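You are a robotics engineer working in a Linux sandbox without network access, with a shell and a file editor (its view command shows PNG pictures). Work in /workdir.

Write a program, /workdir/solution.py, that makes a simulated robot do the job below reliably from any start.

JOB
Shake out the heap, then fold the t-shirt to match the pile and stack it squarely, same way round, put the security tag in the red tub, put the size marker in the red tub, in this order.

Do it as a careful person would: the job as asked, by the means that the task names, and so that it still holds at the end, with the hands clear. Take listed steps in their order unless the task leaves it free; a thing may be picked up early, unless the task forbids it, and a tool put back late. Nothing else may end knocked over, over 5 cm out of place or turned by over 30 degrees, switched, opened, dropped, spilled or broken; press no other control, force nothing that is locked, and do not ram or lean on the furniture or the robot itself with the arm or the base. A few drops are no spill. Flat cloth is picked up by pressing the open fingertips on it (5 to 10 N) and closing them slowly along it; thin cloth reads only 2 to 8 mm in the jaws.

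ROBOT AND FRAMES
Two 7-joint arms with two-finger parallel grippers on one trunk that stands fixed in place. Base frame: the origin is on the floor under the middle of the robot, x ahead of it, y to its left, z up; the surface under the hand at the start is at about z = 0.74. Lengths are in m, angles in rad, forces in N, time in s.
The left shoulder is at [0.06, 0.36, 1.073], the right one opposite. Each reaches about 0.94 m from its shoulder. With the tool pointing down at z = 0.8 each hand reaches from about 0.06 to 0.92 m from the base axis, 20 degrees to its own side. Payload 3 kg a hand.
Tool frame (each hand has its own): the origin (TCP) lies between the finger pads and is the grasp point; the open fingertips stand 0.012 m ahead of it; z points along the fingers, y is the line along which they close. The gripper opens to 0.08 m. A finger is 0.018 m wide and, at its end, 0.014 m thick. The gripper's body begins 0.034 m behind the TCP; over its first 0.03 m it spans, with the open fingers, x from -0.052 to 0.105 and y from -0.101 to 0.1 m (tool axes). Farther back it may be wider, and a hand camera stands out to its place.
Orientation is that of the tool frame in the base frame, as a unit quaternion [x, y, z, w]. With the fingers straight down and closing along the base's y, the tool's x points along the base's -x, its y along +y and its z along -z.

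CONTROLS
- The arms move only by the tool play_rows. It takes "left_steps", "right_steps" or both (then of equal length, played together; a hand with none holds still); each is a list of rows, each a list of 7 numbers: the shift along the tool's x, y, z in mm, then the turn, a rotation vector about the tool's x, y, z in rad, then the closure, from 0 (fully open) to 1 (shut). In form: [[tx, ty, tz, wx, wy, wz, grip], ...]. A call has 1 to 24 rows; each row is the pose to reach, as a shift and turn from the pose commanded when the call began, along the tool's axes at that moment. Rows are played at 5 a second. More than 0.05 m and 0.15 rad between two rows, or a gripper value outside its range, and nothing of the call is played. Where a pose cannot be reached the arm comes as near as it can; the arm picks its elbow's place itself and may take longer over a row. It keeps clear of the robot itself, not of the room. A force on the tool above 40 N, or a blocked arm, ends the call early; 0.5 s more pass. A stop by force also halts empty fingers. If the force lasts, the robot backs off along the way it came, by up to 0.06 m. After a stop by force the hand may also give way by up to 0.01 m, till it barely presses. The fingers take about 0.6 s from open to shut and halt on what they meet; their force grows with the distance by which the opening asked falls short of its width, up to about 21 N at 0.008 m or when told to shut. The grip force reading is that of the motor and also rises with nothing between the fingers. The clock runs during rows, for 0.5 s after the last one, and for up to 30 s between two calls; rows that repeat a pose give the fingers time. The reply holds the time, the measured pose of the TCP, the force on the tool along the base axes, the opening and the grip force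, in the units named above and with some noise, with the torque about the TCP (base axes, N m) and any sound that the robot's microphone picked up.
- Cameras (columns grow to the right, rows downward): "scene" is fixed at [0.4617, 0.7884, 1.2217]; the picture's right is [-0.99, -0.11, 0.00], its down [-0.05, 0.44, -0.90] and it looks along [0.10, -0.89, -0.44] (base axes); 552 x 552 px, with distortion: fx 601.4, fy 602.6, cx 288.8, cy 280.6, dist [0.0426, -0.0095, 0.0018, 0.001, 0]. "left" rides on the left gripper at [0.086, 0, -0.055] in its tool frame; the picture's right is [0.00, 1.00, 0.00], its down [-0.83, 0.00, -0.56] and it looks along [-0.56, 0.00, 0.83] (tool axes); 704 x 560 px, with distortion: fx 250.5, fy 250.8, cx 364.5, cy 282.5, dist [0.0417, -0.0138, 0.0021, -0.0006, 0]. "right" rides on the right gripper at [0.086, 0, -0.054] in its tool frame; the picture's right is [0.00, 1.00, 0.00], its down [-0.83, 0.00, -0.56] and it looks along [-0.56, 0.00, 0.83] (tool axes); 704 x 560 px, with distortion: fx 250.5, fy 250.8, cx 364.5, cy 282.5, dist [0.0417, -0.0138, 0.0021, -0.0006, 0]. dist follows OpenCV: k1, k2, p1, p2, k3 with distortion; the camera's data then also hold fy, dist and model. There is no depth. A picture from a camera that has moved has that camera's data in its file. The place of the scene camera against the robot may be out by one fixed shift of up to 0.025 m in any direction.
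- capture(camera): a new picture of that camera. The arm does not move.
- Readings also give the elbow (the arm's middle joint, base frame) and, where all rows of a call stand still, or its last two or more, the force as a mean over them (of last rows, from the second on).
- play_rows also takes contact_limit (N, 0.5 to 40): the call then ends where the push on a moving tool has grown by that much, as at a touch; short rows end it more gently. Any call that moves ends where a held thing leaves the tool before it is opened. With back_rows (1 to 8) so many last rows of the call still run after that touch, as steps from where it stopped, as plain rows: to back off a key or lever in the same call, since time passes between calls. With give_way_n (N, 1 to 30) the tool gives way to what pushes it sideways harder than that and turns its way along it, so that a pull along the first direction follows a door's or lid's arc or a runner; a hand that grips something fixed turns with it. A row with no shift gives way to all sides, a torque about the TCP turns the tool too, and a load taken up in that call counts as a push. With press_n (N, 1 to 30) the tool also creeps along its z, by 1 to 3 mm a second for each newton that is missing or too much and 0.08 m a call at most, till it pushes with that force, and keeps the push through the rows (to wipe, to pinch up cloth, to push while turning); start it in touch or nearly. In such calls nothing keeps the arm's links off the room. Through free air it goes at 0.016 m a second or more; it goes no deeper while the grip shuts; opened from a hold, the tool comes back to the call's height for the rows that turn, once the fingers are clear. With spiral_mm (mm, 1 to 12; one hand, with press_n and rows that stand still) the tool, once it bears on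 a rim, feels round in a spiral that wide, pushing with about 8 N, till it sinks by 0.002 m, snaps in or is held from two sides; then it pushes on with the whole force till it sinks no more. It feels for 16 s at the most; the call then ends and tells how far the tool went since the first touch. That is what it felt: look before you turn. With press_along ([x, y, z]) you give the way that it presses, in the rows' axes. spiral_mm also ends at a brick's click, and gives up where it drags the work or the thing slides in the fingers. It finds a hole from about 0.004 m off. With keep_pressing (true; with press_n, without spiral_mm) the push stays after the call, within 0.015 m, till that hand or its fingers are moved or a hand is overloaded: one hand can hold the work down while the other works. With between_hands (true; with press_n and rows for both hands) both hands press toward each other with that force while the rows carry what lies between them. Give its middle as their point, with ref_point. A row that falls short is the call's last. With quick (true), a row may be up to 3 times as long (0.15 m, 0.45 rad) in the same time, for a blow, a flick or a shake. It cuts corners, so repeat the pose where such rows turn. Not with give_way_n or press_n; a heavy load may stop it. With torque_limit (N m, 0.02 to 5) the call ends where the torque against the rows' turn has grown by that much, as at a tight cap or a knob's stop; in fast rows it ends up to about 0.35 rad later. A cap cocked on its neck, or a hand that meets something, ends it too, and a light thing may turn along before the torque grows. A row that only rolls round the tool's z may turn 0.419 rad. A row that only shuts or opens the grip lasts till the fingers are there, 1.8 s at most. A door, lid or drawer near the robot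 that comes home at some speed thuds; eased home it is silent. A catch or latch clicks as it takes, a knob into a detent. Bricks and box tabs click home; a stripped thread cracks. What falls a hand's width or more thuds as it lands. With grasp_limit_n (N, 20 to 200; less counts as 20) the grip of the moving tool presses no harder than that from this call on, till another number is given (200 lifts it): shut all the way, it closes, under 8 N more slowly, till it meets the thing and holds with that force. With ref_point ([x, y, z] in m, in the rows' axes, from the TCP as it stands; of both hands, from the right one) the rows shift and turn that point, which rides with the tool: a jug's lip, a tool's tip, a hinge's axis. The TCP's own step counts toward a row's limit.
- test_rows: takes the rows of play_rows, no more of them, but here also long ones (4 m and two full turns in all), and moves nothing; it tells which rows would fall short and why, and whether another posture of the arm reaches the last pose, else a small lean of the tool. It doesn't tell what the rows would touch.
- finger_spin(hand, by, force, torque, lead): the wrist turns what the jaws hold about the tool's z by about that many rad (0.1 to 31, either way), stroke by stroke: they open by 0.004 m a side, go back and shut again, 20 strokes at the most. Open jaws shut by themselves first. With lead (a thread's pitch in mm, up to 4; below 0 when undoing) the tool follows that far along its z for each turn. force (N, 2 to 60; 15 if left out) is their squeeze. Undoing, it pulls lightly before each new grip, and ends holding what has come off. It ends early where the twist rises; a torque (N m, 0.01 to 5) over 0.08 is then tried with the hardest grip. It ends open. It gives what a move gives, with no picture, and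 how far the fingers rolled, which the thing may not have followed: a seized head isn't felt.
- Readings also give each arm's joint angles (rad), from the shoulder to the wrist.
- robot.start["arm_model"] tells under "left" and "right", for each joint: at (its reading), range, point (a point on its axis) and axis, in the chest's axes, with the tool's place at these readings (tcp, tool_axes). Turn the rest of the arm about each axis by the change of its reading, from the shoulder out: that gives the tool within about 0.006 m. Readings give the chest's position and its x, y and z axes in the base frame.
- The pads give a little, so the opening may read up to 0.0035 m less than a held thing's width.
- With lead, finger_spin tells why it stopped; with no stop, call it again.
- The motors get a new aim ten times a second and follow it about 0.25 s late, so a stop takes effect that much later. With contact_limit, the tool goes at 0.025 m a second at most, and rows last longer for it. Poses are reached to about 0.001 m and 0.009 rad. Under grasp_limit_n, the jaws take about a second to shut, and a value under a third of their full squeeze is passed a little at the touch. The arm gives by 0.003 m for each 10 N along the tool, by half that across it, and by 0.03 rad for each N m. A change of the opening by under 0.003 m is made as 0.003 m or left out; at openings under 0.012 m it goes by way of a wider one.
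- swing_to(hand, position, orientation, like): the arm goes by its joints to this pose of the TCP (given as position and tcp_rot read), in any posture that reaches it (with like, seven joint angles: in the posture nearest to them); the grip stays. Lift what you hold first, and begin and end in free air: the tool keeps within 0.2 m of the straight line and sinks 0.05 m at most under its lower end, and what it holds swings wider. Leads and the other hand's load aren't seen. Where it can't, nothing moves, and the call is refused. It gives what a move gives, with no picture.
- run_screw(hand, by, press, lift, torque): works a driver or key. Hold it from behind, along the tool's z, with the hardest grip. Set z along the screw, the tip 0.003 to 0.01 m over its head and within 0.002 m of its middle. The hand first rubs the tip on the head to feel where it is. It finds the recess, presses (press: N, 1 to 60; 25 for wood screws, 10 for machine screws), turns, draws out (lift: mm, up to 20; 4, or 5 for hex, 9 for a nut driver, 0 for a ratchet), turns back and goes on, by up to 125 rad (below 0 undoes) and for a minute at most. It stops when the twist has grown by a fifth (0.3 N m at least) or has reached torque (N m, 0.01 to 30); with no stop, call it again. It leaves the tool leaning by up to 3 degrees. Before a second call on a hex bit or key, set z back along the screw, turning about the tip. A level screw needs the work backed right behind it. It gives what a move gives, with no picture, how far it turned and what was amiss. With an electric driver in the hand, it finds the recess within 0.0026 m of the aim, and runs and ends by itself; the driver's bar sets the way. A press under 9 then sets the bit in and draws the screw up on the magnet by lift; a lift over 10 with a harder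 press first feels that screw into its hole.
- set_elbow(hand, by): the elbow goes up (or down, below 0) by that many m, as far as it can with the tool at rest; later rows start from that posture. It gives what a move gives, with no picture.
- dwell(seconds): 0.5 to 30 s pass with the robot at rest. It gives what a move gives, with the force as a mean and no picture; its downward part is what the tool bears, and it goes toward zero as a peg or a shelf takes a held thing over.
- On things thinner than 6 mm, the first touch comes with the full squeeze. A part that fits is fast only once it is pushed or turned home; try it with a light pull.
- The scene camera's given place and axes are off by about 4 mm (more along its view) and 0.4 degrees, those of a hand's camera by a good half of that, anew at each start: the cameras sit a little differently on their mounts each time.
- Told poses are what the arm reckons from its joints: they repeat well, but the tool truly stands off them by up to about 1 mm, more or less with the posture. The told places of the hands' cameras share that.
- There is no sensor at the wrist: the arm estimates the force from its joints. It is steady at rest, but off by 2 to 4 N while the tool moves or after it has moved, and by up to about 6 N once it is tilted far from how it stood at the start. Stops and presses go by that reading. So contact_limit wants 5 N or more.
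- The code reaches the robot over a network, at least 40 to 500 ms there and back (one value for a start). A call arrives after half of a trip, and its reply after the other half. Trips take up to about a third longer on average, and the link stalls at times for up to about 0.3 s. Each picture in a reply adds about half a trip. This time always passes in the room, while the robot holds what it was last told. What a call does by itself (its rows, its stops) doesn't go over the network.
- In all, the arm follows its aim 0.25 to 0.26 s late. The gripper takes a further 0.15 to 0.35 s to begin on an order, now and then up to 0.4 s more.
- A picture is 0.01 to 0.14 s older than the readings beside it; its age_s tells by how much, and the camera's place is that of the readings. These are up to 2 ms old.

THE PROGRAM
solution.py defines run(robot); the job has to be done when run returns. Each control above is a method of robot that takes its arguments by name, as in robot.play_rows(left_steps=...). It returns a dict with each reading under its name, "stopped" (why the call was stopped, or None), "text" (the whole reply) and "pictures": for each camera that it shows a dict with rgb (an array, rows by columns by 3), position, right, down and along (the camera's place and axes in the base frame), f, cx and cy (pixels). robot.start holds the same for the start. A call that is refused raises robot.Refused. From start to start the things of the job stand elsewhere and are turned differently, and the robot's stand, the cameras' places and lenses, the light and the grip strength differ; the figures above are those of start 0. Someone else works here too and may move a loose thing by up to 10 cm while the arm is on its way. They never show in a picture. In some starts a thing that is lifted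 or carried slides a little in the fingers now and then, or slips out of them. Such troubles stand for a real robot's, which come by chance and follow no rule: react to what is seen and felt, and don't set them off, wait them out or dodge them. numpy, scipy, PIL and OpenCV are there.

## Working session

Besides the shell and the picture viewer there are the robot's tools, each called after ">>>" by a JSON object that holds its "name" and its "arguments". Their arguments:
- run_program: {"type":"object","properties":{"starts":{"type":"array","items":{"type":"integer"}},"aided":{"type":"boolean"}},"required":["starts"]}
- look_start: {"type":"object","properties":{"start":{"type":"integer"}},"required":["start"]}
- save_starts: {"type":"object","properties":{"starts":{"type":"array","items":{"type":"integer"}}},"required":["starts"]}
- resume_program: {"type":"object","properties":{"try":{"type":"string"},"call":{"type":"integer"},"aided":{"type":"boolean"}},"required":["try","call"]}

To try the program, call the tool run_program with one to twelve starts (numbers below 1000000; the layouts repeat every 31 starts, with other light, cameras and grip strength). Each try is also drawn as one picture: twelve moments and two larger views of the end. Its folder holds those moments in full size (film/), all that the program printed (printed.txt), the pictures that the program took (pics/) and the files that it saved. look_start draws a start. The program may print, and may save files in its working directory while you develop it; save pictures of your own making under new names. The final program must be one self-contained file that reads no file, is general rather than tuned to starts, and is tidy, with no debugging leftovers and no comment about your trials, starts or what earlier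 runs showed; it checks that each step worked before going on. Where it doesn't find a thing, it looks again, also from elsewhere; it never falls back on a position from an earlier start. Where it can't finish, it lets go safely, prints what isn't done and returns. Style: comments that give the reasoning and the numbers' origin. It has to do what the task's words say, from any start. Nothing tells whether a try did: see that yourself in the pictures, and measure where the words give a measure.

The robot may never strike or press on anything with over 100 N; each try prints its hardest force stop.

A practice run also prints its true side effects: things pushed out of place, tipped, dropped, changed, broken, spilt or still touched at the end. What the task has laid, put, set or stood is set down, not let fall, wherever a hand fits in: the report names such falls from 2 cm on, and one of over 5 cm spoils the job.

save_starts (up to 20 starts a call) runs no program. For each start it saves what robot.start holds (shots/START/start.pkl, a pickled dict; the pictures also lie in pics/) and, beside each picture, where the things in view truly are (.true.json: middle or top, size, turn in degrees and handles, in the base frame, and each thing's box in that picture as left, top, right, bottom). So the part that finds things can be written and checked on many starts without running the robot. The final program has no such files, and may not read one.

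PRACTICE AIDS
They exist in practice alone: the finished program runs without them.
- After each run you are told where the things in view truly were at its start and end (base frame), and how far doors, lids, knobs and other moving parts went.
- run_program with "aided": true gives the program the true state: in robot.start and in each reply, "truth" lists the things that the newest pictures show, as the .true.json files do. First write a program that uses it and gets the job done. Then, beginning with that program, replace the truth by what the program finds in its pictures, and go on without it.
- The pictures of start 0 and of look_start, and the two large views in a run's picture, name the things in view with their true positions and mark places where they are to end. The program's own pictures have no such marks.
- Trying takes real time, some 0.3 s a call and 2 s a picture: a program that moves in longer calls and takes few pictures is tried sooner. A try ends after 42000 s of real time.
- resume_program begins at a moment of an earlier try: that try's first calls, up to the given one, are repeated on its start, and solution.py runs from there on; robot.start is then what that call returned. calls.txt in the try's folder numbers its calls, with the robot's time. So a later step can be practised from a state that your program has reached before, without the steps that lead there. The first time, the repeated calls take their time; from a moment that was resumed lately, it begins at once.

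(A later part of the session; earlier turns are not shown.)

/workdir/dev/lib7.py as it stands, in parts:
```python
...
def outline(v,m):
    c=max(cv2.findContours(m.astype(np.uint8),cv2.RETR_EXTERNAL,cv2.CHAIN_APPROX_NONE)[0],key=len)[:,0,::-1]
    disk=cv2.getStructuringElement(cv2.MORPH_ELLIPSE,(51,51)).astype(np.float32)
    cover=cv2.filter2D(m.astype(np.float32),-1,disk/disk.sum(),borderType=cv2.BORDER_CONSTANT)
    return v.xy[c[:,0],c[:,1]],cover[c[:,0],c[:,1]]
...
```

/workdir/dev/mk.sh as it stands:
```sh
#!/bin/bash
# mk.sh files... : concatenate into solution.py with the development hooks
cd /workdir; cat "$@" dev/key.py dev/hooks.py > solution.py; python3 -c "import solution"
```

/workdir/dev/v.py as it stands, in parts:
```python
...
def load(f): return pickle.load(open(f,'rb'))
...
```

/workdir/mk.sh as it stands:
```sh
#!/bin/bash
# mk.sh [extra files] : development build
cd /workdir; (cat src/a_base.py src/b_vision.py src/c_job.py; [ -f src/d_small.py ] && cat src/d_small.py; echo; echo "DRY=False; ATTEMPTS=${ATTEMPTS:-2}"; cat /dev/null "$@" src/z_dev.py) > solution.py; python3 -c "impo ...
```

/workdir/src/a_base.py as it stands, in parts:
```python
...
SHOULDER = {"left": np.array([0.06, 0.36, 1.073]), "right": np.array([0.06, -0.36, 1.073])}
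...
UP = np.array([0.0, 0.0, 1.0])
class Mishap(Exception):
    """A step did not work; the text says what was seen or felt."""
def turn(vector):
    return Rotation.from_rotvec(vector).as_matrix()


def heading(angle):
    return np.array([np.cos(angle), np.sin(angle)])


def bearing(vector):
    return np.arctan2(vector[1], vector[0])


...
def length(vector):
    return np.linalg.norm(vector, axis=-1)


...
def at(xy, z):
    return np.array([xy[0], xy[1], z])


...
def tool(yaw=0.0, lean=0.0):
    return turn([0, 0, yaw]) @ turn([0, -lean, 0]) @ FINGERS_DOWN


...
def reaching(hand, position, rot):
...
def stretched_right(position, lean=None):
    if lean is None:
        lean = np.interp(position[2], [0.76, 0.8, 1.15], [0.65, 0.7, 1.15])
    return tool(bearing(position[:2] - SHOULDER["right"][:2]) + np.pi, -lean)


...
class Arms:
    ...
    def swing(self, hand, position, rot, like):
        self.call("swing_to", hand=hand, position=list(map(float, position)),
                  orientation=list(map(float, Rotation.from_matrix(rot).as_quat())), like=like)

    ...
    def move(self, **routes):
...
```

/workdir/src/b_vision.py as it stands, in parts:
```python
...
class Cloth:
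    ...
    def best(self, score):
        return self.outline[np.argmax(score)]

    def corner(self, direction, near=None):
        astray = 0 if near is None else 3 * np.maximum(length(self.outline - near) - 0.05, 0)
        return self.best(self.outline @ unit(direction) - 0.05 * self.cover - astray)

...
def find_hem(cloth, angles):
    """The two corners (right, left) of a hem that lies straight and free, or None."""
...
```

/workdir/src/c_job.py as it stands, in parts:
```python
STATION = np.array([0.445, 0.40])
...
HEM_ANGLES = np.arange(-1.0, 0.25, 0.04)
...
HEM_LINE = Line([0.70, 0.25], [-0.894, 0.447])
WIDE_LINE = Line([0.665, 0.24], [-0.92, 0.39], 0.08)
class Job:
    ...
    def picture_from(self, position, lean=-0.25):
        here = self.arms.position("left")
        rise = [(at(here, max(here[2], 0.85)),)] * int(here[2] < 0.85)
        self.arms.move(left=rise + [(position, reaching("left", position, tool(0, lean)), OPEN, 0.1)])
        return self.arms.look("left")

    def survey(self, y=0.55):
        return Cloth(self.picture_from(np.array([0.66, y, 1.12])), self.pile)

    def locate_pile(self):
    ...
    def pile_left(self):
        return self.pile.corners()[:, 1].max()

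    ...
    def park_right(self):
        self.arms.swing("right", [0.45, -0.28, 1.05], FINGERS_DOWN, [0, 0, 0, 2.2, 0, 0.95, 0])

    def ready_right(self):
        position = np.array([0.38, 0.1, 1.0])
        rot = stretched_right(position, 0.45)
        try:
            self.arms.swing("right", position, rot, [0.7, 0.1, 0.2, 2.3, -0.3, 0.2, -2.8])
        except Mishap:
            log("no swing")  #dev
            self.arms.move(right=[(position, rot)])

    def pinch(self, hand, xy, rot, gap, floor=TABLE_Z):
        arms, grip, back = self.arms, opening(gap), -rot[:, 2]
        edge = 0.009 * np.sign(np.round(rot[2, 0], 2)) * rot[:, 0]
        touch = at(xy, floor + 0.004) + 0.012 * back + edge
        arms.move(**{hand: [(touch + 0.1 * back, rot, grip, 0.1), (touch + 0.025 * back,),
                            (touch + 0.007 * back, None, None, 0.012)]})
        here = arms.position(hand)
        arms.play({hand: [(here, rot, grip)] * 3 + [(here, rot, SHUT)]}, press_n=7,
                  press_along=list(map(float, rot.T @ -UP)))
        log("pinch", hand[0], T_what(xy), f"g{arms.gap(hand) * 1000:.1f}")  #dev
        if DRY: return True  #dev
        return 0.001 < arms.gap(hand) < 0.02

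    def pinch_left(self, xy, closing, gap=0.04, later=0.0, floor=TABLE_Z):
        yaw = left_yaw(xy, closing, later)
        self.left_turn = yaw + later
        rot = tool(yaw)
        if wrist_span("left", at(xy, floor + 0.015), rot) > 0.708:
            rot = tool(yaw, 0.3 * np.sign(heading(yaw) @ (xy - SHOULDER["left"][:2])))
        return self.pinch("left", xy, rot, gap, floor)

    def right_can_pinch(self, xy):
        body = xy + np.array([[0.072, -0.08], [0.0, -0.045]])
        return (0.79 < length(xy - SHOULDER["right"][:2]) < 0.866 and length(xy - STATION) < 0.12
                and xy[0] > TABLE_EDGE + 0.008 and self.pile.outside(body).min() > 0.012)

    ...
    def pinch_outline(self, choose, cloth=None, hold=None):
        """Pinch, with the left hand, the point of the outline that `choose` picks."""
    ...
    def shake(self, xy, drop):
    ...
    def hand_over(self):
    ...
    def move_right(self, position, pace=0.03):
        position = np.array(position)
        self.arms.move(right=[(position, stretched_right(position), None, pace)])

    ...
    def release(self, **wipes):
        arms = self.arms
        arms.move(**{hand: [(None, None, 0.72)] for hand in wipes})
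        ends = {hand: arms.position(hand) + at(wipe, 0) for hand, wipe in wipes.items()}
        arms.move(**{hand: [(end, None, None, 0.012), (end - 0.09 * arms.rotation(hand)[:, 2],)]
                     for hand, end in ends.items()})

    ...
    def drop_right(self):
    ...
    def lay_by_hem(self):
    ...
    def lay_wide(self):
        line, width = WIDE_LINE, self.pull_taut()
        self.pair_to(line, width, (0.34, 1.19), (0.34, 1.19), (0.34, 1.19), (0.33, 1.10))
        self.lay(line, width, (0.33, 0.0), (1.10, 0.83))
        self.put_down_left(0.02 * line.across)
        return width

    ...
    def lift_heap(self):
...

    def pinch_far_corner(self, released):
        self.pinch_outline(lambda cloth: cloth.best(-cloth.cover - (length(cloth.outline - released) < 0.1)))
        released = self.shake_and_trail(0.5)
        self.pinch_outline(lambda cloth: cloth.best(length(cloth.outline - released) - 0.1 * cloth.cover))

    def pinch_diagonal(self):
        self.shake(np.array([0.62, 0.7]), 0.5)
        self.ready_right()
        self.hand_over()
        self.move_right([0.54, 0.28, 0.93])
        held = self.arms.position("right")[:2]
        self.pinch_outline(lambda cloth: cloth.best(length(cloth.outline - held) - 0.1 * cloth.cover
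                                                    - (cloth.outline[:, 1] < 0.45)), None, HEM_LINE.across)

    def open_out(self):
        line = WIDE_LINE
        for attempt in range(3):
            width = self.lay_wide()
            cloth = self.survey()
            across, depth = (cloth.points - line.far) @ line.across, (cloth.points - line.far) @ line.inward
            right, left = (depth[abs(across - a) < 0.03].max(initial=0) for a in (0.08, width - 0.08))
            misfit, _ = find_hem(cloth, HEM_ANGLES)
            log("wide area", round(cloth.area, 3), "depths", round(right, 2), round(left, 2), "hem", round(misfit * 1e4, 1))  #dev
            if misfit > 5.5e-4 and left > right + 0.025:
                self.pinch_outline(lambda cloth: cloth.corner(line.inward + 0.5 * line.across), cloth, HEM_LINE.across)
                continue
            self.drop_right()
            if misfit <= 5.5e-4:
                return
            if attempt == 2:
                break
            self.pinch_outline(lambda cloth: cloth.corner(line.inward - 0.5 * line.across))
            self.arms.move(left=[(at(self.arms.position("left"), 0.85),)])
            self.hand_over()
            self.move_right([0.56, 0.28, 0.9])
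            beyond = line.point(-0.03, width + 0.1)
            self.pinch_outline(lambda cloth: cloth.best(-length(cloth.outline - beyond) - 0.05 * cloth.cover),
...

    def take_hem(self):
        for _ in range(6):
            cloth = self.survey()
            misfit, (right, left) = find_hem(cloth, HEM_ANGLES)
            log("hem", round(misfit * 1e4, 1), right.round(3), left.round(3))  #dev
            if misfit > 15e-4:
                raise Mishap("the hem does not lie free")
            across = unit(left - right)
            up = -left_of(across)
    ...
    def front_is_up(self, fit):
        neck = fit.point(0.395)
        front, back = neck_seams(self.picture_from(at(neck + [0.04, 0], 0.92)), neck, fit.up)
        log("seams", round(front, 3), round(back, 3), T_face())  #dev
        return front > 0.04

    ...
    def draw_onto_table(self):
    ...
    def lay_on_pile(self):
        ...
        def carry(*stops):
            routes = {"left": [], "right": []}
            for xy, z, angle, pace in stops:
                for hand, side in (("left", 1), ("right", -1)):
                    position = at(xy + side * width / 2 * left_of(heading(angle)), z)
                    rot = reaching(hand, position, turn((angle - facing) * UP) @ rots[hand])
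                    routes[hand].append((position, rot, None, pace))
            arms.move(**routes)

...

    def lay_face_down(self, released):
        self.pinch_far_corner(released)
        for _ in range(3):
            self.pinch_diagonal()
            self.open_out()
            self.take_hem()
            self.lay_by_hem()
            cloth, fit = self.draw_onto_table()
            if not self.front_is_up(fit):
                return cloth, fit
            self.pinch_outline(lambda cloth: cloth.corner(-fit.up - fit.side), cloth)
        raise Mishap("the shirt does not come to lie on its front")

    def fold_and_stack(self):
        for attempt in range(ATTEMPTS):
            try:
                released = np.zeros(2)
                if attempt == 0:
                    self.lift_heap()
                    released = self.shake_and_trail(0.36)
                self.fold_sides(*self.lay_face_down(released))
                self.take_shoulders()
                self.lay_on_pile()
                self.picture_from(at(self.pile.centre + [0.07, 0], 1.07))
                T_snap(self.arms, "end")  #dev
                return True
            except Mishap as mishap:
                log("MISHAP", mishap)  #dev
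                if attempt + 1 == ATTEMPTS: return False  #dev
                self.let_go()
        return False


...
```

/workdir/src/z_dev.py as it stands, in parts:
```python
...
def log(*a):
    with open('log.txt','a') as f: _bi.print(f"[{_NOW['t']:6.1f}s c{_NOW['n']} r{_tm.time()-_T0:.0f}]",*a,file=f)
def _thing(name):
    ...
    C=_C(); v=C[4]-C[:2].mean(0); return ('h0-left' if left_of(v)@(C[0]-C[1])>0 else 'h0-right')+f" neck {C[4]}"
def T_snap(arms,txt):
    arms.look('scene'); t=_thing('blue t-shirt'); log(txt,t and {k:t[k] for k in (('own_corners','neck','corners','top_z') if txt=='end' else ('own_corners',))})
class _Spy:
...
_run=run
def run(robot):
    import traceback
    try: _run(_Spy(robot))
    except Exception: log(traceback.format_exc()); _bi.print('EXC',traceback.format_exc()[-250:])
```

```bash
cd /workdir && cp src/c_job.py dev/c_job_024.py && python3 - <<'E'
s=open('src/c_job.py').read()
a=s.index('    def ready_right(self):'); b=s.index('    def pinch(self, hand')
s=s[:a]+'''    def ready_right(self, angle=0.65):
        position = at(SHOULDER["right"][:2] + 0.66 * heading(angle), 0.99)
        self.arms.swing("right", position, stretched_right(position, 0.6), [angle - 0.1, 0.6, 0, 1.8, -0.3, 0.3, -2.7])

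'''+s[b:]
a=s.index('    def pinch_far_corner'); b=s.index('    def take_hem')
s=s[:a]+'''    def pinch_diagonal(self):
        self.shake(np.array([0.62, 0.7]), 0.5)
        self.ready_right(1.0)
        self.hand_over()
        self.move_right([0.54, 0.28, 0.93])
        held = self.arms.position("right")[:2]
        self.pinch_outline(lambda cloth: cloth.best(length(cloth.outline - held) - 0.1 * cloth.cover
                                                    - (cloth.outline[:, 1] < 0.45)), None, HEM_LINE.across)

    def open_out(self):
        line = WIDE_LINE
        for _ in range(4):
            T_cap()  #dev
            self.pinch_diagonal()
            for second_lay in (False, True):
                width = self.lay_wide()
                cloth = self.survey()
                across, depth = (cloth.points - line.far) @ line.across, (cloth.points - line.far) @ line.inward
                right, left = (depth[abs(across - a) < 0.03].max(initial=0) for a in (0.08, width - 0.08))
                misfit, _ = find_hem(cloth, HEM_ANGLES)
                log("wide area", round(cloth.area, 3), "depths", round(right, 2), round(left, 2), "hem", round(misfit * 1e4, 1))  #dev
                if misfit < 5.5e-4:
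                    return self.drop_right()
                if second_lay or right > left + 0.025:
                    break
                self.pinch_outline(lambda cloth: cloth.corner(line.inward + 0.9 * line.across), cloth, HEM_LINE.across)
            self.drop_right()
            self.pinch_outline(lambda cloth: cloth.corner(line.inward - 0.5 * line.across))
        raise Mishap("the shirt did not open out")

'''+s[b:]
a=s.index('    def lay_face_down'); b=s.index('    def fold_and_stack')
s=s[:a]+'''    def lay_face_down(self, released):
        self.pinch_outline(lambda cloth: cloth.best(-cloth.cover - (length(cloth.outline - released) < 0.1)))
        for _ in range(3):
            self.open_out()
            self.take_hem()
            self.lay_by_hem()
            cloth, fit = self.draw_onto_table()
            if not self.front_is_up(fit) or ANYFACE:
                return cloth, fit
            self.pinch_outline(lambda cloth: cloth.corner(0.3 * fit.up - fit.side), cloth)
        raise Mishap("the shirt does not come to lie on its front")

'''+s[b:]
open('src/c_job.py','w').write(s)
s=open('src/z_dev.py').read()
s=s.replace("def T_snap(","def T_cap():\n    if _NOW['t']>CAP: raise RuntimeError('cap')\ndef T_snap(")
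s=s.replace("r{_tm.time()-_T0:.0f}]","r{_tm.time()-_T0:.0f}]")
s=s.replace("    try: _run(_Spy(robot))","    open('t0.txt','w').write(_tm.ctime())\n    try: _run(_Spy(robot))")
open('src/z_dev.py','w').write(s)
s=open('mk.sh').read()
s=s.replace('ATTEMPTS=${ATTEMPTS:-2}','ATTEMPTS=${ATTEMPTS:-2}; CAP=${CAP:-9999}; ANYFACE=${ANYFACE:-False}')
open('mk.sh','w').write(s)
E
cat > src/dry.py <<'E'

DRY=True; ATTEMPTS=1
def run(robot):
    job=Job(robot); a=job.arms
    def step(name,f,*x):
        try: f(*x); log('ok',name)
        except Mishap as m: log('FAIL',name,m)
    job.park_right(); job.locate_pile()
    job.lift_heap(); job.shake(np.array([0.6,0.5]),0.3); a.move(left=[([0.72,0.72,0.95],tool(-0.6)),([0.80,0.74,0.8],tool(-0.3,0.6)),(None,None,0.2),([0.66,0.55,0.95],tool(0))])
    for k in range(2):
        job.pinch_left(np.array([0.55,0.4]),np.array([0,1.])); step('shake',job.shake,np.array([0.62,0.7]),0.5); job.ready_right(1.0); step('ho',job.hand_over); job.move_right([0.54,0.28,0.93])
        job.pinch_left(np.array([0.55,0.6]),np.array([0,1.]),later=-0.3); step('wide',job.lay_wide); job.picture_from(np.array([0.66,0.55,1.12])); step('drop',job.drop_right)
        if k==0: step('pC',job.pinch_left,np.array([0.53,job.pile_left()+0.03 if job.pile_left()>0.25 else 0.27]),np.array([1,0.3]))
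    for xy in ([0.43,0.39],[0.49,0.385],[0.45,0.33]):
        xy=np.array(xy); log(xy,job.right_can_pinch(xy))
        if job.right_can_pinch(xy): step('pr',job.pinch_right,xy); job.release(right=np.zeros(2)); job.ready_right()
    step('pr',job.pinch_right,STATION); job.pinch_left(np.array([0.47,0.55]),np.array([1,-0.1]),later=0.1); step('pile',job.lay_on_pile)
E
ATTEMPTS=1 ./mk.sh src/dry.py; ls runs | tail -3; ls runs/024_start4; ls shots/0 shots/0/pics; cat shots/0/pics/*right.true.json | head -80
```

```text
024_start4
024_start5
024_start6
calls.txt
film
film.png
log.txt
moves.txt
p01_left.pkl
p02_left.pkl
p03_left.pkl
p04_left.pkl
p05_left.pkl
p06_left.pkl
p07_left.pkl
p08_left.pkl
p09_left.pkl
p10_left.pkl
p11_left.pkl
p12_left.pkl
p13_left.pkl
p14_left.pkl
pics
printed.txt
solution.py
shots/0:
pics
start.pkl

shots/0/pics:
000_left.json
000_left.png
000_left.true.json
000_right.json
000_right.png
000_right.true.json
000_scene.json
000_scene.png
000_scene.true.json
{"time_s": 0.0, "things": [{"name": "blue t-shirt", "centre": [0.651, 0.368, 0.77], "corners": [[0.555, 0.385, 0.743], [0.665, 0.279, 0.749], [0.759, 0.366, 0.751], [0.611, 0.481, 0.748]], "top_z": 0.838, "own_corners": [[0.722, 0.376, 0.742], [0.666, 0.369, 0.741], [0.615, 0.469, 0.741], [0.711, 0.292, 0.741]], "lies_open": 0.2, "neck": [0.564, 0.394, 0.744]}, {"name": "security tag", "centre": [0.487, -0.124, 0.749], "size": [0.05, 0.018, 0.022], "yaw": 162.0, "tilt": 90, "foot_top_z": [0.74, 0.758], "box": [568, 75, 622, 134]}, {"name": "red tub", "top": [0.598, -0.119, 0.743], "size": [0.1, 0.12], "yaw": -91.0}, {"name": "size marker", "centre": [0.468, -0.172, 0.75], "size": [0.02, 0.02, 0.02], "yaw": -82.0, "tilt": 0, "foot_top_z": [0.74, 0.76], "box": [542, 70, 579, 99]}, {"name": "lint sheet pack",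 "centre": [0.615, -0.499, 0.807], "size": [0.044, 0.026, 0.134], "yaw": -86.0, "tilt": 0, "foot_top_z": [0.74, 0.874], "box": [206, 212, 288, 277]}, {"name": "rim block pack", "centre": [0.545, -0.499, 0.802], "size": [0.046, 0.026, 0.124], "yaw": -85.0, "tilt": 0, "foot_top_z": [0.74, 0.864], "box": [180, 153, 279, 203]}, {"name": "display hook", "centre": [0.735, -0.44, 0.807], "size": [0.03, 0.117, 0.046], "yaw": -90.0, "tilt": 1, "foot_top_z": [0.783, 0.831], "box": [305, 284, 330, 360]}, {"name": "lint sheet pack", "centre": [0.545, -0.582, 0.807], "size": [0.044, 0.026, 0.134], "yaw": -85.0, "tilt": 0, "foot_top_z": [0.74, 0.874], "box": [64, 153, 207, 206]}, {"name": "display hook", "centre": [0.735, -0.5, 0.807], "size": [0.03, 0.117, 0.046], "yaw": -90.0, "tilt": 1, "foot_top_z": [0.783, 0.831], "box": [262, 284, 292, 361]}, {"name": "rim block pack", "centre": [0.615, -0.582, 0.802], "size": [0.046, 0.026, 0.124], "yaw": -94.0, "tilt": 0, "foot_top_z": [0.74, 0.864], "box": [120, 212, 228, 272]}, {"name": "display hook", "centre": [0.735, -0.56, 0.807], "size": [0.03, 0.117, 0.046], "yaw": -90.0, "tilt": 1, "foot_top_z": [0.783, 0.831], "box": [215, 284, 254, 357]}, {"name": "red tub", "centre": [0.598, -0.119, 0.762], "size": [0.11, 0.13, 0.045], "yaw": -91.0, "tilt": 0, "foot_top_z": [0.74, 0.785], "box": [498, 156, 653, 270]}, {"name": "folded blue t-shirt", "centre": [0.577, 0.088, 0.771], "size": [0.189, 0.229, 0.021], "yaw": -82.0, "tilt": 0, "foot_top_z": [0.761, 0.782], "box": [629, 96, 754, 282]}, {"name": "folded blue t-shirt", "centre": [0.589, 0.098, 0.75], "size": [0.189, 0.229, 0.021], "yaw": -84.0, "tilt": 0, "foot_top_z": [0.738, 0.762], "box": [619, 95, 754, 276]}]}
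```

>>> {"name": "run_program", "arguments": {"starts": [3], "aided": true}}

```text
start 3: the program ran to its end; ended at 171 s after 81 calls; force stops 0; side effects: none; picture: runs/025_start3/film.png
truly, at the start (base frame, m): blue t-shirt middle [0.669, 0.493, 0.77], its own corners (two of the hem, then the upper outer ends) [[0.598, 0.485, 0.742], [0.653, 0.491, 0.741], [0.705, 0.391, 0.741], [0.609, 0.568, 0.741]], the middle of its top edge [0.756, 0.466, 0.744], 20% lying open; security tag middle [0.533, -0.047, 0.749], turned 75.0 degrees; red tub top [0.65, -0.057, 0.743], turned -85.0 degrees; size marker middle [0.549, -0.12, 0.75], turned -116.0 degrees; folded blue t-shirt middle [0.576, 0.174, 0.771], turned -79.0 degrees; folded blue t-shirt middle [0.587, 0.186, 0.75], turned -82.0 degrees; rim block pack middle [0.545, -0.399, 0.802], turned -85.0 degrees; lint sheet pack middle [0.615, -0.399, 0.807], turned -86.0 degrees; lint sheet pack middle [0.545, -0.482, 0.807], turned -86.0 degrees; red tub middle [0.65, -0.057, 0.762], turned -85.0 degrees; rim block pack middle [0.615, -0.482, 0.802], turned -94.0 degrees; display hook middle [0.735, -0.34, 0.807], turned -90.0 degrees; display hook middle [0.735, -0.4, 0.807], turned -90.0 degrees
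truly, at the end (base frame, m): blue t-shirt middle [0.749, 0.702, 0.763], its own corners (two of the hem, then the upper outer ends) [[0.696, 0.699, 0.753], [0.75, 0.744, 0.749], [0.689, 0.585, 0.768], [0.621, 0.664, 0.747]], the middle of its top edge [0.703, 0.643, 0.742], 23% lying open; security tag middle [0.533, -0.047, 0.749], turned 75.0 degrees; red tub top [0.65, -0.057, 0.743], turned -85.0 degrees; size marker middle [0.549, -0.12, 0.75], turned -116.0 degrees; folded blue t-shirt middle [0.576, 0.174, 0.771], turned -79.0 degrees; folded blue t-shirt middle [0.587, 0.186, 0.75], turned -82.0 degrees; clothes basket middle [0.882, 0.107, 0.765], turned -87.0 degrees; red tub middle [0.65, -0.057, 0.762], turned -85.0 degrees
```

>>> {"name": "run_program", "arguments": {"starts": [13], "aided": true}}

```text
start 13: the program ran to its end; ended at 179 s after 86 calls; force stops 0; side effects: none; picture: runs/026_start13/film.png
truly, at the start (base frame, m): blue t-shirt middle [0.669, 0.293, 0.77], its own corners (two of the hem, then the upper outer ends) [[0.598, 0.285, 0.742], [0.653, 0.291, 0.741], [0.705, 0.191, 0.741], [0.609, 0.368, 0.741]], the middle of its top edge [0.755, 0.266, 0.744], 20% lying open; security tag middle [0.596, -0.206, 0.749], turned -172.0 degrees; red tub top [0.626, -0.321, 0.743], turned 93.0 degrees; size marker middle [0.482, -0.253, 0.75], turned -22.0 degrees; folded blue t-shirt middle [0.583, -0.065, 0.771], turned -84.0 degrees; folded blue t-shirt middle [0.594, -0.057, 0.75], turned -87.0 degrees; rim block pack middle [0.545, -0.599, 0.802], turned -85.0 degrees; red tub middle [0.626, -0.321, 0.762], turned 93.0 degrees; lint sheet pack middle [0.615, -0.599, 0.807], turned -86.0 degrees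; lint sheet pack middle [0.545, -0.682, 0.807], turned -85.0 degrees; rim block pack middle [0.615, -0.682, 0.802], turned -94.0 degrees; display hook middle [0.735, -0.54, 0.807], turned -90.0 degrees
truly, at the end (base frame, m): blue t-shirt middle [0.756, 0.712, 0.764], its own corners (two of the hem, then the upper outer ends) [[0.691, 0.71, 0.764], [0.765, 0.751, 0.755], [0.718, 0.577, 0.741], [0.615, 0.688, 0.748]], the middle of its top edge [0.728, 0.656, 0.742], 24% lying open; security tag middle [0.596, -0.206, 0.749], turned -172.0 degrees; red tub top [0.626, -0.321, 0.743], turned 93.0 degrees; size marker middle [0.482, -0.253, 0.75], turned -22.0 degrees; folded blue t-shirt middle [0.583, -0.065, 0.771], turned -84.0 degrees; folded blue t-shirt middle [0.594, -0.057, 0.75], turned -87.0 degrees; clothes basket middle [0.866, -0.087, 0.765], turned -91.0 degrees; red tub middle [0.626, -0.321, 0.762], turned 93.0 degrees; display hook middle [0.735, -0.54, 0.807], turned -90.0 degrees
```

```bash
cd /workdir && cat runs/025_start3/t0.txt; echo; cat runs/026_start13/t0.txt; echo; grep -hv "picture\|pinch\|handover" runs/025_start3/log.txt runs/026_start13/log.txt | cut -c1-110 | grep -v "ok "
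```

```text
Sun Jan  3 10:41:33 2027
Sun Jan  3 10:47:08 2027
[   3.1s c5 r6] pile [0.574 0.18 ] 0.197 0.211 0.175 ([0.576, 0.174], np.float64(0.192))
[   5.4s c7 r10] heap [0.666 0.492] [0.669, 0.493, 0.77]
[ 127.4s c59 r254] [0.43 0.39] True
[ 136.6s c64 r265] [0.49  0.385] True
[ 146.1s c69 r277] [0.45 0.33] False
[ 161.4s c76 r294] hang {'own_corners': [[0.696, 0.699, 0.753], [0.75, 0.744, 0.749], [0.689, 0.585, 0.768], [
[ 164.9s c78 r300] half {'own_corners': [[0.696, 0.699, 0.753], [0.75, 0.744, 0.749], [0.689, 0.585, 0.768], [
[ 171.3s c81 r307] FAIL pile the left hand fell short
[   3.6s c5 r5] pile [ 0.578 -0.066] 0.111 0.213 0.177 ([0.583, -0.065], np.float64(0.105))
[   5.8s c7 r9] heap [0.666 0.286] [0.669, 0.293, 0.77]
[ 126.3s c59 r277] [0.43 0.39] True
[ 135.1s c64 r284] [0.49  0.385] True
[ 143.9s c69 r293] [0.45 0.33] True
[ 169.7s c81 r318] hang {'own_corners': [[0.691, 0.71, 0.764], [0.765, 0.751, 0.755], [0.718, 0.577, 0.741], [
[ 173.2s c83 r322] half {'own_corners': [[0.691, 0.71, 0.764], [0.765, 0.751, 0.755], [0.718, 0.577, 0.741], [
[ 179.2s c86 r328] FAIL pile the left hand fell short
```

```bash
cd /workdir && for r in 025_start3 026_start13; do tail -12 runs/$r/moves.txt | cut -c1-420; echo; done; cat dev/r2.py | head -70
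```

```text
69 146.1 {'hand': 'right'} | r n0 [0.5861, 0.0391, 0.9899] gap 0.0218 F [-0.2, 1.3, -2.1] q [0.257, 0.293, 0.351, 2.166, -0.445, 0.108, -2.8]
70 148.2 {'quick': True} | r n8 [0.4447, 0.3979, 0.764] gap 0.04 F [-1.9, -0.5, -0.2] q [0.897, 1.3, 0.305, 1.009, -0.6, 0.342, -2.826]
71 150.0 {'press_n': 7} | r n4 [0.4468, 0.396, 0.7567] gap 0.0 F [-0.7, -6.1, 7.8] q [0.899, 1.318, 0.297, 1.002, -0.607, 0.316, -2.817]
72 152.6 {'quick': True} | l n10 [0.4704, 0.5492, 0.7625] gap 0.04 F [-0.3, -1.0, 0.8] q [-0.009, 0.456, -0.319, 2.484, 0.572, 0.262, -2.522]
73 154.3 {'press_n': 7} | l n4 [0.4704, 0.5488, 0.7566] gap 0.0 F [-0.9, -2.1, 1.6] q [-0.023, 0.473, -0.302, 2.478, 0.585, 0.25, -2.531]
74 159.9 {} | l n24 [0.6326, 0.2699, 1.2355] gap 0.0 F [-1.1, -0.7, 0.7] q [0.45, 0.07, -0.305, 1.564, 0.016, 1.513, -1.173] | r n24 [0.6626, 0.1201, 1.2332] gap 0.0 F [-0.2, 0.1, -1.8] q [-0.176, 0.974, 1.496, 1.138, -0.75, 1.199, -3.641]
75 161.4 {} | l n5 [0.6323, 0.27, 1.2377] gap 0.0 F [-0.1, -1.8, 0.4] q [0.447, 0.072, -0.307, 1.557, 0.03, 1.518, -1.171] | r n5 [0.6631, 0.1197, 1.2367] gap 0.0 F [-1.1, 0.4, -1.0] q [-0.171, 0.97, 1.494, 1.126, -0.747, 1.208, -3.644]
77 164.9 {} | l n14 [0.4222, 0.2297, 1.0012] gap 0.0 F [-0.2, -0.2, -0.2] q [0.532, -0.408, -0.188, 2.683, -0.105, 0.864, -0.881] | r n14 [0.4503, 0.0763, 1.0038] gap 0.0 F [0.2, 0.1, -0.4] q [-0.691, 0.901, 1.501, 2.274, -1.03, 0.541, -3.189]
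79 168.6 {} | l n15 [0.6352, 0.2698, 0.8213] gap 0.0 F [-2.2, -1.0, 0.1] q [0.377, 0.506, -0.215, 2.093, 0.201, 0.562, -1.292] | r n15 [0.665, 0.1184, 0.8211] gap 0.0 F [-0.5, -0.2, -1.7] q [-0.182, 1.375, 1.093, 1.442, -1.007, 0.614, -3.632]
80 169.7 {} | l n1 [0.635, 0.2697, 0.8212] gap 0.0218 F [-2.1, -0.8, 0.1] q [0.377, 0.506, -0.215, 2.093, 0.201, 0.56, -1.292] | r n1 [0.665, 0.1184, 0.8211] gap 0.0218 F [-0.5, -0.1, -1.8] q [-0.182, 1.375, 1.093, 1.442, -1.007, 0.614, -3.632]
81 171.3 {} | l n8 [0.6844, 0.2797, 0.8219] gap 0.0218 F [-0.1, -1.4, -0.4] q [0.332, 0.611, -0.211, 1.899, 0.204, 0.653, -1.314] | r n8 [0.7043, 0.1266, 0.8211] gap 0.0218 F [-1.9, -0.7, -0.6] q [-0.162, 1.724, 1.482, 1.196, -1.417, 0.925, -3.648]
      ['right hand out of reach, approached as far as the arm can: row 5 (row 5: joint 2, 7 at its end (1 is at the shoulder); short by 0.01 m and 0.0 rad)']

74 152.4 {'hand': 'right'} | r n0 [0.5852, 0.0391, 0.9904] gap 0.022 F [-0.1, 1.6, 1.9] q [0.248, 0.291, 0.36, 2.166, -0.456, 0.112, -2.791]
75 154.5 {'quick': True} | r n8 [0.4441, 0.397, 0.762] gap 0.04 F [1.1, 1.8, 0.9] q [0.888, 1.306, 0.319, 1.009, -0.63, 0.34, -2.813]
76 156.3 {'press_n': 7} | r n4 [0.4439, 0.3969, 0.7554] gap 0.0 F [-1.0, 0.2, 5.4] q [0.888, 1.323, 0.318, 0.998, -0.632, 0.325, -2.813]
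77 158.9 {'quick': True} | l n10 [0.4694, 0.5487, 0.7627] gap 0.04 F [-0.6, 0.2, -0.1] q [0.054, 0.464, -0.372, 2.48, 0.63, 0.279, -2.559]
78 161.0 {'press_n': 7} | l n4 [0.469, 0.5488, 0.7527] gap 0.0 F [-0.4, 0.3, -0.2] q [0.024, 0.492, -0.337, 2.47, 0.656, 0.258, -2.581]
79 166.5 {} | l n24 [0.5958, 0.2111, 1.2353] gap 0.0 F [-0.4, 1.4, -0.2] q [0.559, -0.052, -0.286, 1.719, 0.007, 1.419, -1.253] | r n24 [0.5957, 0.0564, 1.2309] gap 0.0 F [-0.1, 0.8, -0.7] q [-0.637, 0.421, 1.438, 1.714, -0.152, 0.85, -3.644]
80 169.7 {} | l n13 [0.6441, 0.0205, 1.237] gap 0.0 F [0.3, 2.0, -0.2] q [0.668, 0.358, -0.19, 1.189, 0.068, 1.504, -0.895] | r n13 [0.6615, -0.1335, 1.2377] gap 0.0 F [0.0, 1.5, 0.6] q [-0.867, 1.143, 1.901, 1.592, -0.843, 1.374, -3.644]
82 173.2 {} | l n14 [0.4303, -0.0048, 1.0023] gap 0.0 F [-0.5, 0.9, -0.1] q [0.827, 0.0, -0.051, 2.258, 0.009, 0.881, -0.625] | r n14 [0.4483, -0.1578, 1.0017] gap 0.0 F [1.2, 1.3, 0.5] q [-1.468, 1.384, 1.738, 2.644, -1.211, 0.937, -3.384]
84 176.8 {} | l n15 [0.648, 0.0187, 0.8215] gap 0.0 F [0.4, 0.7, -1.6] q [0.641, 0.73, -0.131, 1.669, 0.127, 0.756, -0.946] | r n15 [0.6634, -0.1362, 0.8215] gap 0.0 F [0.3, 2.2, 0.5] q [-0.944, 1.653, 1.368, 1.902, -1.454, 0.901, -3.646]
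85 178.0 {} | l n1 [0.648, 0.0187, 0.8216] gap 0.022 F [0.4, 0.6, -1.6] q [0.641, 0.73, -0.131, 1.669, 0.127, 0.754, -0.946] | r n1 [0.6639, -0.1365, 0.8213] gap 0.022 F [1.1, 2.2, 0.5] q [-0.942, 1.651, 1.368, 1.901, -1.452, 0.901, -3.648]
86 179.2 {} | l n8 [0.6779, 0.0215, 0.8221] gap 0.022 F [-1.6, 2.4, -1.4] q [0.607, 0.799, -0.129, 1.539, 0.127, 0.815, -0.967] | r n8 [0.6811, -0.1319, 0.8214] gap 0.022 F [2.4, 0.5, -0.5] q [-0.908, 1.724, 1.421, 1.834, -1.503, 0.97, -3.644]
      ['right hand out of reach, approached as far as the arm can: row 3 (row 3: joint 2, 7 at its end (1 is at the shoulder); short by 0.012 m and 0.017 rad)']

PT=dict(centre=[0.567,0.143,0.771],yaw=-88.0)
def press_pinch(a,hand,xy,R,width):
    g0=1-width/0.08; back=-R[:,2]; tip=at(xy,0.745)+0.012*back
    a.move(**{hand:[(tip+0.10*back,R,g0,0.1),(tip+0.025*back,R,g0,0.045),(tip+0.008*back,R,g0,0.012)]})
    p=a.position(hand)
    a.play({hand:[(p,R,g0)]*3+[(p,R,1)]},press_n=7,press_along=list(map(float,R.T@[0,0,-1])))
    log('pinched',hand,a.position(hand).round(3),a.force(hand),a.gap(hand))
    if a.gap(hand)<0.001 or a.gap(hand)>0.02: raise Mishap('empty')
    return a.gap(hand)
def flap(a,edge,out,depth,shift,bite=0.024,z1=0.768):
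    width=bite+0.006; p=edge+out*(0.003-bite/2); R=tool(left_yaw(p,bearing(out)))
    press_pinch(a,'left',p,R,width); z0=a.position('left')[2]
    q=edge-out*(2*depth-0.06)+shift; H=0.55*(depth-0.03)+0.01
    n=max(6,int(np.linalg.norm(q-p)*1.4/0.025))
    arc=[at(p+(q-p)*(1-np.cos(s))/2,z0+(z1-z0)*s/np.pi+H*np.sin(s)) for s in np.linspace(0,np.pi,n+1)[1:]]
    a.move(left=[(w,R,1,0.047) for w in arc]+[(None,None,0.75)])
    a.move(left=[(at(q-0.05*out,z1),None,None,0.012)])
def measure(a,robot,pt):
    o,u,v=frame(robot); c=o+0.2*v; V,m=shirt_mask(survey(a,c[1],c[0]+0.04,1.08),pt); O,cov=outline(V,m)
    N=corners(robot)[4]; U=(O-N)@u; Vv=(O-N)@v+0.385
    log('profile',[(int(1000*U[abs(Vv-y)<0.01].min()),int(1000*U[abs(Vv-y)<0.01].max())) for y in (0.03,0.1,0.2,0.3,0.36)],N.round(3))
    return O,U,Vv,u,v
def run(robot):
    a=Arms(robot); a.look('left'); o,u,v=frame(robot); p=o+0.08*v
    slide(a,p,p+[0.03,-0.005],bearing(-v),0.0)
    O,U,Vv,u,v=measure(a,robot,PT)
    for sd,delta in ((-1,0.02),(1,0.04)):
        k=np.argmax(np.where((Vv>0.26)&(Vv<0.29),sd*U,-1)); flap(a,O[k],sd*u,sd*U[k]-0.092,delta*v)
        O,U,Vv,_,_=measure(a,robot,PT)
    def shoulders():
        band=(Vv>0.3)&(Vv<0.36); mid=(U[band].min()+U[band].max())/2; half=(U[band].max()-U[band].min())/2; pts=[]
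        for sd in (-1,1):
            k=np.argmax(np.where(abs(U-mid-sd*(half-0.018))<0.004,Vv,-1)); pts.append(O[k]-0.014*v); log('shoulder',O[k].round(3),Vv[k].round(3))
        return sorted(pts,key=lambda p:p[1])
    pr,pl=shoulders(); p=(pr+pl)/2-0.14*v; slide(a,p,p+np.array([0.435,0.403])-pr,bearing(-v),0.0)
    O,U,Vv,u,v=measure(a,robot,PT); pr,pl=shoulders()
    RR=right_rot(at(pr,0),0.6); RL=tool(bearing(-v)-np.pi/2); g0=0.5
    a.move(left=[(a.position('left')+[0,0.05,0.0],),([0.5,0.7,1.0],RL,g0,0.1)])
    a.state.update(a.robot.swing_to(hand='right',position=[0.42,0.25,0.98],orientation=list(Rotation.from_matrix(RR).as_quat()),like=[1.0,0.6,0,1.8,-0.3,0.3,-2.7]))
    RL=tool(bearing(-v))
    RL=tool(left_yaw(pl,bearing(v)+np.pi/2)+np.pi/2) if False else tool(-np.pi/2+bearing(-v))
    press_pinch(a,'right',pr,RR,0.04); press_pinch(a,'left',pl,RL,0.04); a.look('scene')
    P=Pair(a); h=np.radians(PT['yaw']+90); tp=heading(h); pc=np.array(PT['centre'][:2]); T=lambda t:pc+t*tp
    P.go((P.c+[0.0,0],0.79,P.h0,0.02),(P.c+[0.04,-0.01],0.95,P.h0,0.04),(P.c+[0.07,-0.07],1.19,P.h0,0.04),(T(0.10),1.20,h,0.03),*[(T(0.10),1.20,h,0.03)]*6)
    a.look('scene'); t=robot.thing('blue t-shirt'); log('hang',t and t['neck'],t and t['own_corners'])
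    P.go((T(0.065),1.16,h,0.02),(T(-0.125),0.975,h,0.025)); a.look('scene'); a.look('left'); a.look('right'); t=robot.thing('blue t-shirt'); log('half',t and t['neck'],t and t['own_corners'])
    P.go((T(-0.05),0.955,h,0.025),(T(0.03),0.89,h,0.025),(T(0.078),0.822,h,0.02),(T(0.078),0.822,h,0.025)); a.look('scene')
    P.go((T(0.078),0.822,h,0.025,0.75)); P.go((T(0.13),0.82,h,0.012),(T(0.13),0.93,h,0.04))
    a.move(right=[(a.position('right')+[-0.05,-0.15,0.05],)]); park(a)
    survey(a,pc[1],pc[0]+0.03,1.05); a.look('scene'); log(robot.thing('blue t-shirt'))
```

```bash
cd /workdir && python3 -c "
import pickle
s=pickle.load(open('shots/0/start.pkl','rb'))
for h in ('left','right'):
    m=s['arm_model'][h]
    print(h,{k:v for k,v in m.items() if k!='joints'} if isinstance(m,dict) else '')
    for j in (m['joints'] if isinstance(m,dict) else m): print(j)
"; grep -n "class Pair" -A22 dev/*.py | head -40; ls runs | grep 017; tail -14 runs/017*/moves.txt | cut -c1-330
```

```text
left {'at': [0.56549, -0.31329, 0.12758, 2.32373, 0.04555, 1.13062, 0.66951], 'range': [[-2.86234, 2.86234], [-1.72788, 1.72788], [-2.86234, 2.86234], [0.10472, 3.03687], [-2.86234, 2.86234], [-0.57596, 3.12414], [-3.64774, 2.07694]], 'point': [[0.06, 0.36, 0.0], [0.06, 0.36, 0.0], [-0.0222, 0.4122, 0.3006], [0.0379, 0.3616, 0.3258], [0.3357, 0.1218, 0.2362], [0.3357, 0.1218, 0.2362], [0.4046, 0.0673, 0.1291]], 'axis': [[0.0, 0.0, -1.0], [0.5358, 0.8443, 0.0], [0.2602, -0.1651, -0.9513], [0.6337, 0.7726, 0.0392], [-0.7095, 0.5603, 0.4275], [0.619, 0.7854, -0.0019], [0.0023, 0.0006, 1.0]], 'slides': [False, False, False, False, False, False, False], 'tcp': [0.4044, 0.0672, 0.0291], 'tool_axes': [[-1.0, -0.0019, 0.0023], [-0.0019, 1.0, -0.0006], [-0.0023, -0.0006, -1.0]]}
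dev/g1.py:10:class Pair:
dev/g1.py-11-    def __init__(s,a):
dev/g1.py-12-        s.a=a; r,l=a.position('right'),a.position('left'); s.W=np.linalg.norm((l-r)[:2]); s.h0=bearing(l-r)-np.pi/2; s.c=(l+r)[:2]/2
dev/g1.py-13-        s.RR,s.RL=a.rotation('right'),a.rotation('left')
dev/g1.py-14-    def go(s,*stops):
dev/g1.py-15-        R=[];L=[]
dev/g1.py-16-        for c,z,h,pace,*g in stops:
dev/g1.py-17-            d=heading(h+np.pi/2)*s.W/2; T=turn([0,0,h-s.h0]); g=g[0] if g else None
dev/g1.py-18-            R.append((at(c-d,z),T@s.RR,g,pace)); L.append((at(c+d,z),T@s.RL,g,pace))
dev/g1.py-19-        s.a.move(right=R,left=L)
dev/g1.py-20-def z_lay(a,robot,pt,v):
dev/g1.py-21-    P=Pair(a); h=np.radians(pt['yaw']+90); tp=heading(h); pc=np.array(pt['centre'][:2]); top=0.782
dev/g1.py-22-    P.go((P.c,0.79,P.h0,0.02),(P.c+[0.03,-0.04],0.95,P.h0,0.04),(P.c+[0.08,-0.08],1.19,P.h0,0.04),(pc+0.10*tp,1.20,h,0.03),*[(pc+0.10*tp,1.20,h,0.03)]*4)
dev/g1.py-23-    if not DRY: a.look('scene'); a.look('left'); t=robot.thing('blue t-shirt'); log('hang',t and t['neck'],t and t['own_corners'])
dev/g1.py-24-    P.go((pc+0.10*tp,1.165,h,0.02),(pc+0.03*tp,1.12,h,0.03),(pc-0.11*tp,0.99,h,0.03))
dev/g1.py-25-    if not DRY: a.look('left'); a.look('right')
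dev/g1.py-26-    P.go((pc-0.04*tp,0.96,h,0.03),(pc+0.04*tp,0.89,h,0.03),(pc+0.09*tp,0.825,h,0.025),(pc+0.09*tp,0.825,h,0.025,0.5))
dev/g1.py-27-    P.go((pc+0.105*tp,0.83,h,0.02),(pc+0.12*tp,0.93,h,0.04))
dev/g1.py-28-    a.move(right=[(a.position('right')+[-0.05,-0.15,0.05],)]); park(a)
dev/g1.py-29-    survey(a,pc[1],pc[0]+0.03,1.05)
017_start4
20 211.2 {'quick': True} | l n5 [0.6496, 0.4759, 1.0781] gap 0.0799 F [0.3, 0.9, 0.9] q [-0.113, 0.316, -0.075, 1.588, -0.024, 1.484, -0.188]
22 215.4 {'quick': True} | l n8 [0.5013, 0.6991, 1.0016] gap 0.0401 F [-0.6, 1.2, -0.3] q [-0.508, 0.106, -0.148, 2.122, 0.012, 0.92, -2.379]
24 223.3 {'quick': True} | r n6 [0.4242, 0.398, 0.7626] gap 0.0405 F [2.9, -0.7, 0.1] q [1.016, 1.234, 0.127, 1.134, -0.339, 0.187, -2.925]
25 225.9 {'press_n': 7, 'press_along': [-0.5646424733950353, 0.0, 0.8253356149096782]} | r n4 [0.4237, 0.398, 0.7553] gap 0.0017 F [-0.3, -3.2, 7.4] q [1.018, 1.255, 0.127, 1.117, -0.346, 0.18, -2.927]
26 229.1 {'quick': True} | l n7 [0.4393, 0.5695, 0.7643] gap 0.0401 F [0.2, 0.5, 1.0] q [-0.457, 0.389, -0.033, 2.576, 0.068, 0.176, -2.281]
27 231.9 {'press_n': 7, 'press_along': [0.0, 0.0, 0.9999999999999998]} | l n4 [0.4391, 0.5692, 0.7591] gap 0.0031 F [-0.2, 0.3, 5.7] q [-0.457, 0.405, -0.031, 2.573, 0.068, 0.162, -2.279]
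29 238.4 {} | l n24 [0.6525, 0.2605, 1.1982] gap 0.0031 F [-1.0, -0.8, -0.4] q [-0.094, 0.129, 0.279, 1.585, -0.031, 1.433, -1.424] | r n24 [0.6548, 0.0859, 1.1962] gap 0.0017 F [1.7, -1.1, 0.1] q [-0.274, 0.56, 1.108, 1.504, -0.229, 0.838, -3.644]
30 240.8 {} | l n7 [0.6631, 0.2326, 1.1999] gap 0.0031 F [1.4, 0.7, -0.4] q [-0.056, 0.187, 0.3, 1.506, -0.061, 1.459, -1.353] | r n7 [0.67, 0.0598, 1.1993] gap 0.0017 F [1.6, 0.4, -0.3] q [-0.372, 0.635, 1.22, 1.485, -0.314, 0.888, -3.643]
32 245.3 {} | l n14 [0.4394, 0.2257, 0.9737] gap 0.0031 F [0.2, 0.7, 0.8] q [-0.016, -0.312, 0.368, 2.663, 0.15, 0.777, -1.379] | r n14 [0.4457, 0.0522, 0.9746] gap 0.0017 F [1.6, -0.9, 1.1] q [-0.646, 0.497, 1.314, 2.431, -0.826, 0.122, -3.079]
36 251.5 {} | l n15 [0.6424, 0.2318, 0.8234] gap 0.0031 F [-1.2, 0.4, 0.8] q [-0.035, 0.538, 0.25, 2.037, -0.246, 0.593, -1.215] | r n15 [0.648, 0.0589, 0.8207] gap 0.0017 F [2.4, 0.2, 0.4] q [-0.229, 1.1, 0.85, 1.745, -0.904, 0.26, -3.405]
38 253.9 {} | l n1 [0.6427, 0.232, 0.8221] gap 0.0201 F [0.0, -0.4, 0.4] q [-0.045, 0.543, 0.258, 2.033, -0.234, 0.597, -1.229] | r n1 [0.648, 0.0597, 0.8225] gap 0.0197 F [0.9, -1.7, 0.0] q [-0.237, 1.108, 0.864, 1.744, -0.899, 0.264, -3.421]
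39 256.5 {} | l n8 [0.693, 0.2331, 0.9298] gap 0.0201 F [-0.4, 0.6, -0.7] q [-0.068, 0.463, 0.295, 1.829, -0.185, 0.871, -1.293] | r n8 [0.6994, 0.0617, 0.93] gap 0.0197 F [1.8, -0.6, -0.4] q [-0.305, 1.082, 1.068, 1.6, -0.819, 0.539, -3.505]
40 258.3 {} | r n4 [0.6498, -0.0882, 0.9797] gap 0.0197 F [1.3, -0.8, -0.8] q [-0.878, 1.023, 1.361, 2.037, -0.906, 0.593, -3.533]
42 267.1 {'quick': True} | l n8 [0.597, 0.1431, 1.0506] gap 0.0799 F [0.9, 1.3, 0.8] q [0.173, 0.255, 0.201, 1.756, 0.04, 1.367, 0.368]Traceback (most recent call last):
  File "<string>", line 7, in <module>
    for j in (m['joints'] if isinstance(m,dict) else m): print(j)
              ~^^^^^^^^^^
KeyError: 'joints'
```

```bash
cd /workdir && python3 - <<'E'
s=open('src/c_job.py').read()
s=s.replace('''                    rot = reaching(hand, position, turn((angle - facing) * UP) @ rots[hand])
                    routes[hand].append((position, rot, None, pace))
''','''                    spin = angle - facing
                    if hand == "right":
                        spin = min(spin, 0.5 + bearing(position - SHOULDER[hand]) - bearing(right - SHOULDER[hand][:2]))
                    routes[hand].append((position, reaching(hand, position, turn(spin * UP) @ rots[hand]), None, pace))
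''')
open('src/c_job.py','w').write(s)
E
cat > src/dry.py <<'E'

DRY=True; ATTEMPTS=1
def run(robot):
    job=Job(robot); a=job.arms
    def step(name,f,*x):
        try: f(*x); log('ok',name)
        except Mishap as m: log('FAIL',name,m)
    job.park_right(); job.locate_pile()
    job.lift_heap(); job.shake(np.array([0.6,0.5]),0.3); a.move(left=[([0.72,0.72,0.95],tool(-0.6)),([0.80,0.74,0.8],tool(-0.3,0.6)),(None,None,0.2),([0.66,0.55,0.95],tool(0))])
    job.ready_right()
    step('pr',job.pinch_right,STATION); job.pinch_left(np.array([0.46,0.54]),np.array([1,-0.1]),later=0.1); step('pile',job.lay_on_pile)
E
ATTEMPTS=1 ./mk.sh src/dry.py; python3 - <<'E'
import json
for n in range(31):
    T=json.load(open(f'/workdir/shots/{n}/pics/000_scene.true.json'))['things']
    p=max([t for t in T if t['name']=='folded blue t-shirt'],key=lambda t:t['centre'][2]); print(n,p['centre'][:2],p['yaw']+90,end=' | ')
E
```

```text
0 [0.577, 0.088] 8.0 | 1 [0.571, 0.076] -6.0 | 2 [0.576, 0.022] 2.0 | 3 [0.576, 0.174] 11.0 | 4 [0.567, 0.143] 2.0 | 5 [0.583, 0.071] -5.0 | 6 [0.582, 0.057] 1.0 | 7 [0.571, 0.037] 8.0 | 8 [0.588, 0.135] 8.0 | 9 [0.578, 0.186] 6.0 | 10 [0.557, 0.06] 1.0 | 11 [0.579, 0.122] 8.0 | 12 [0.569, 0.121] -1.0 | 13 [0.583, -0.065] 6.0 | 14 [0.582, -0.05] 5.0 | 15 [0.57, 0.149] 5.0 | 16 [0.571, 0.157] -3.0 | 17 [0.594, 0.162] -4.0 | 18 [0.586, 0.181] -6.0 | 19 [0.582, 0.079] 0.0 | 20 [0.587, 0.129] 4.0 | 21 [0.571, 0.152] -1.0 | 22 [0.58, 0.161] 3.0 | 23 [0.617, 0.004] -4.0 | 24 [0.562, 0.152] -2.0 | 25 [0.578, 0.12] 2.0 | 26 [0.58, 0.041] 1.0 | 27 [0.575, 0.213] 8.0 | 28 [0.577, 0.066] 3.0 | 29 [0.577, 0.168] 3.0 | 30 [0.563, 0.09] 2.0 | 
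```

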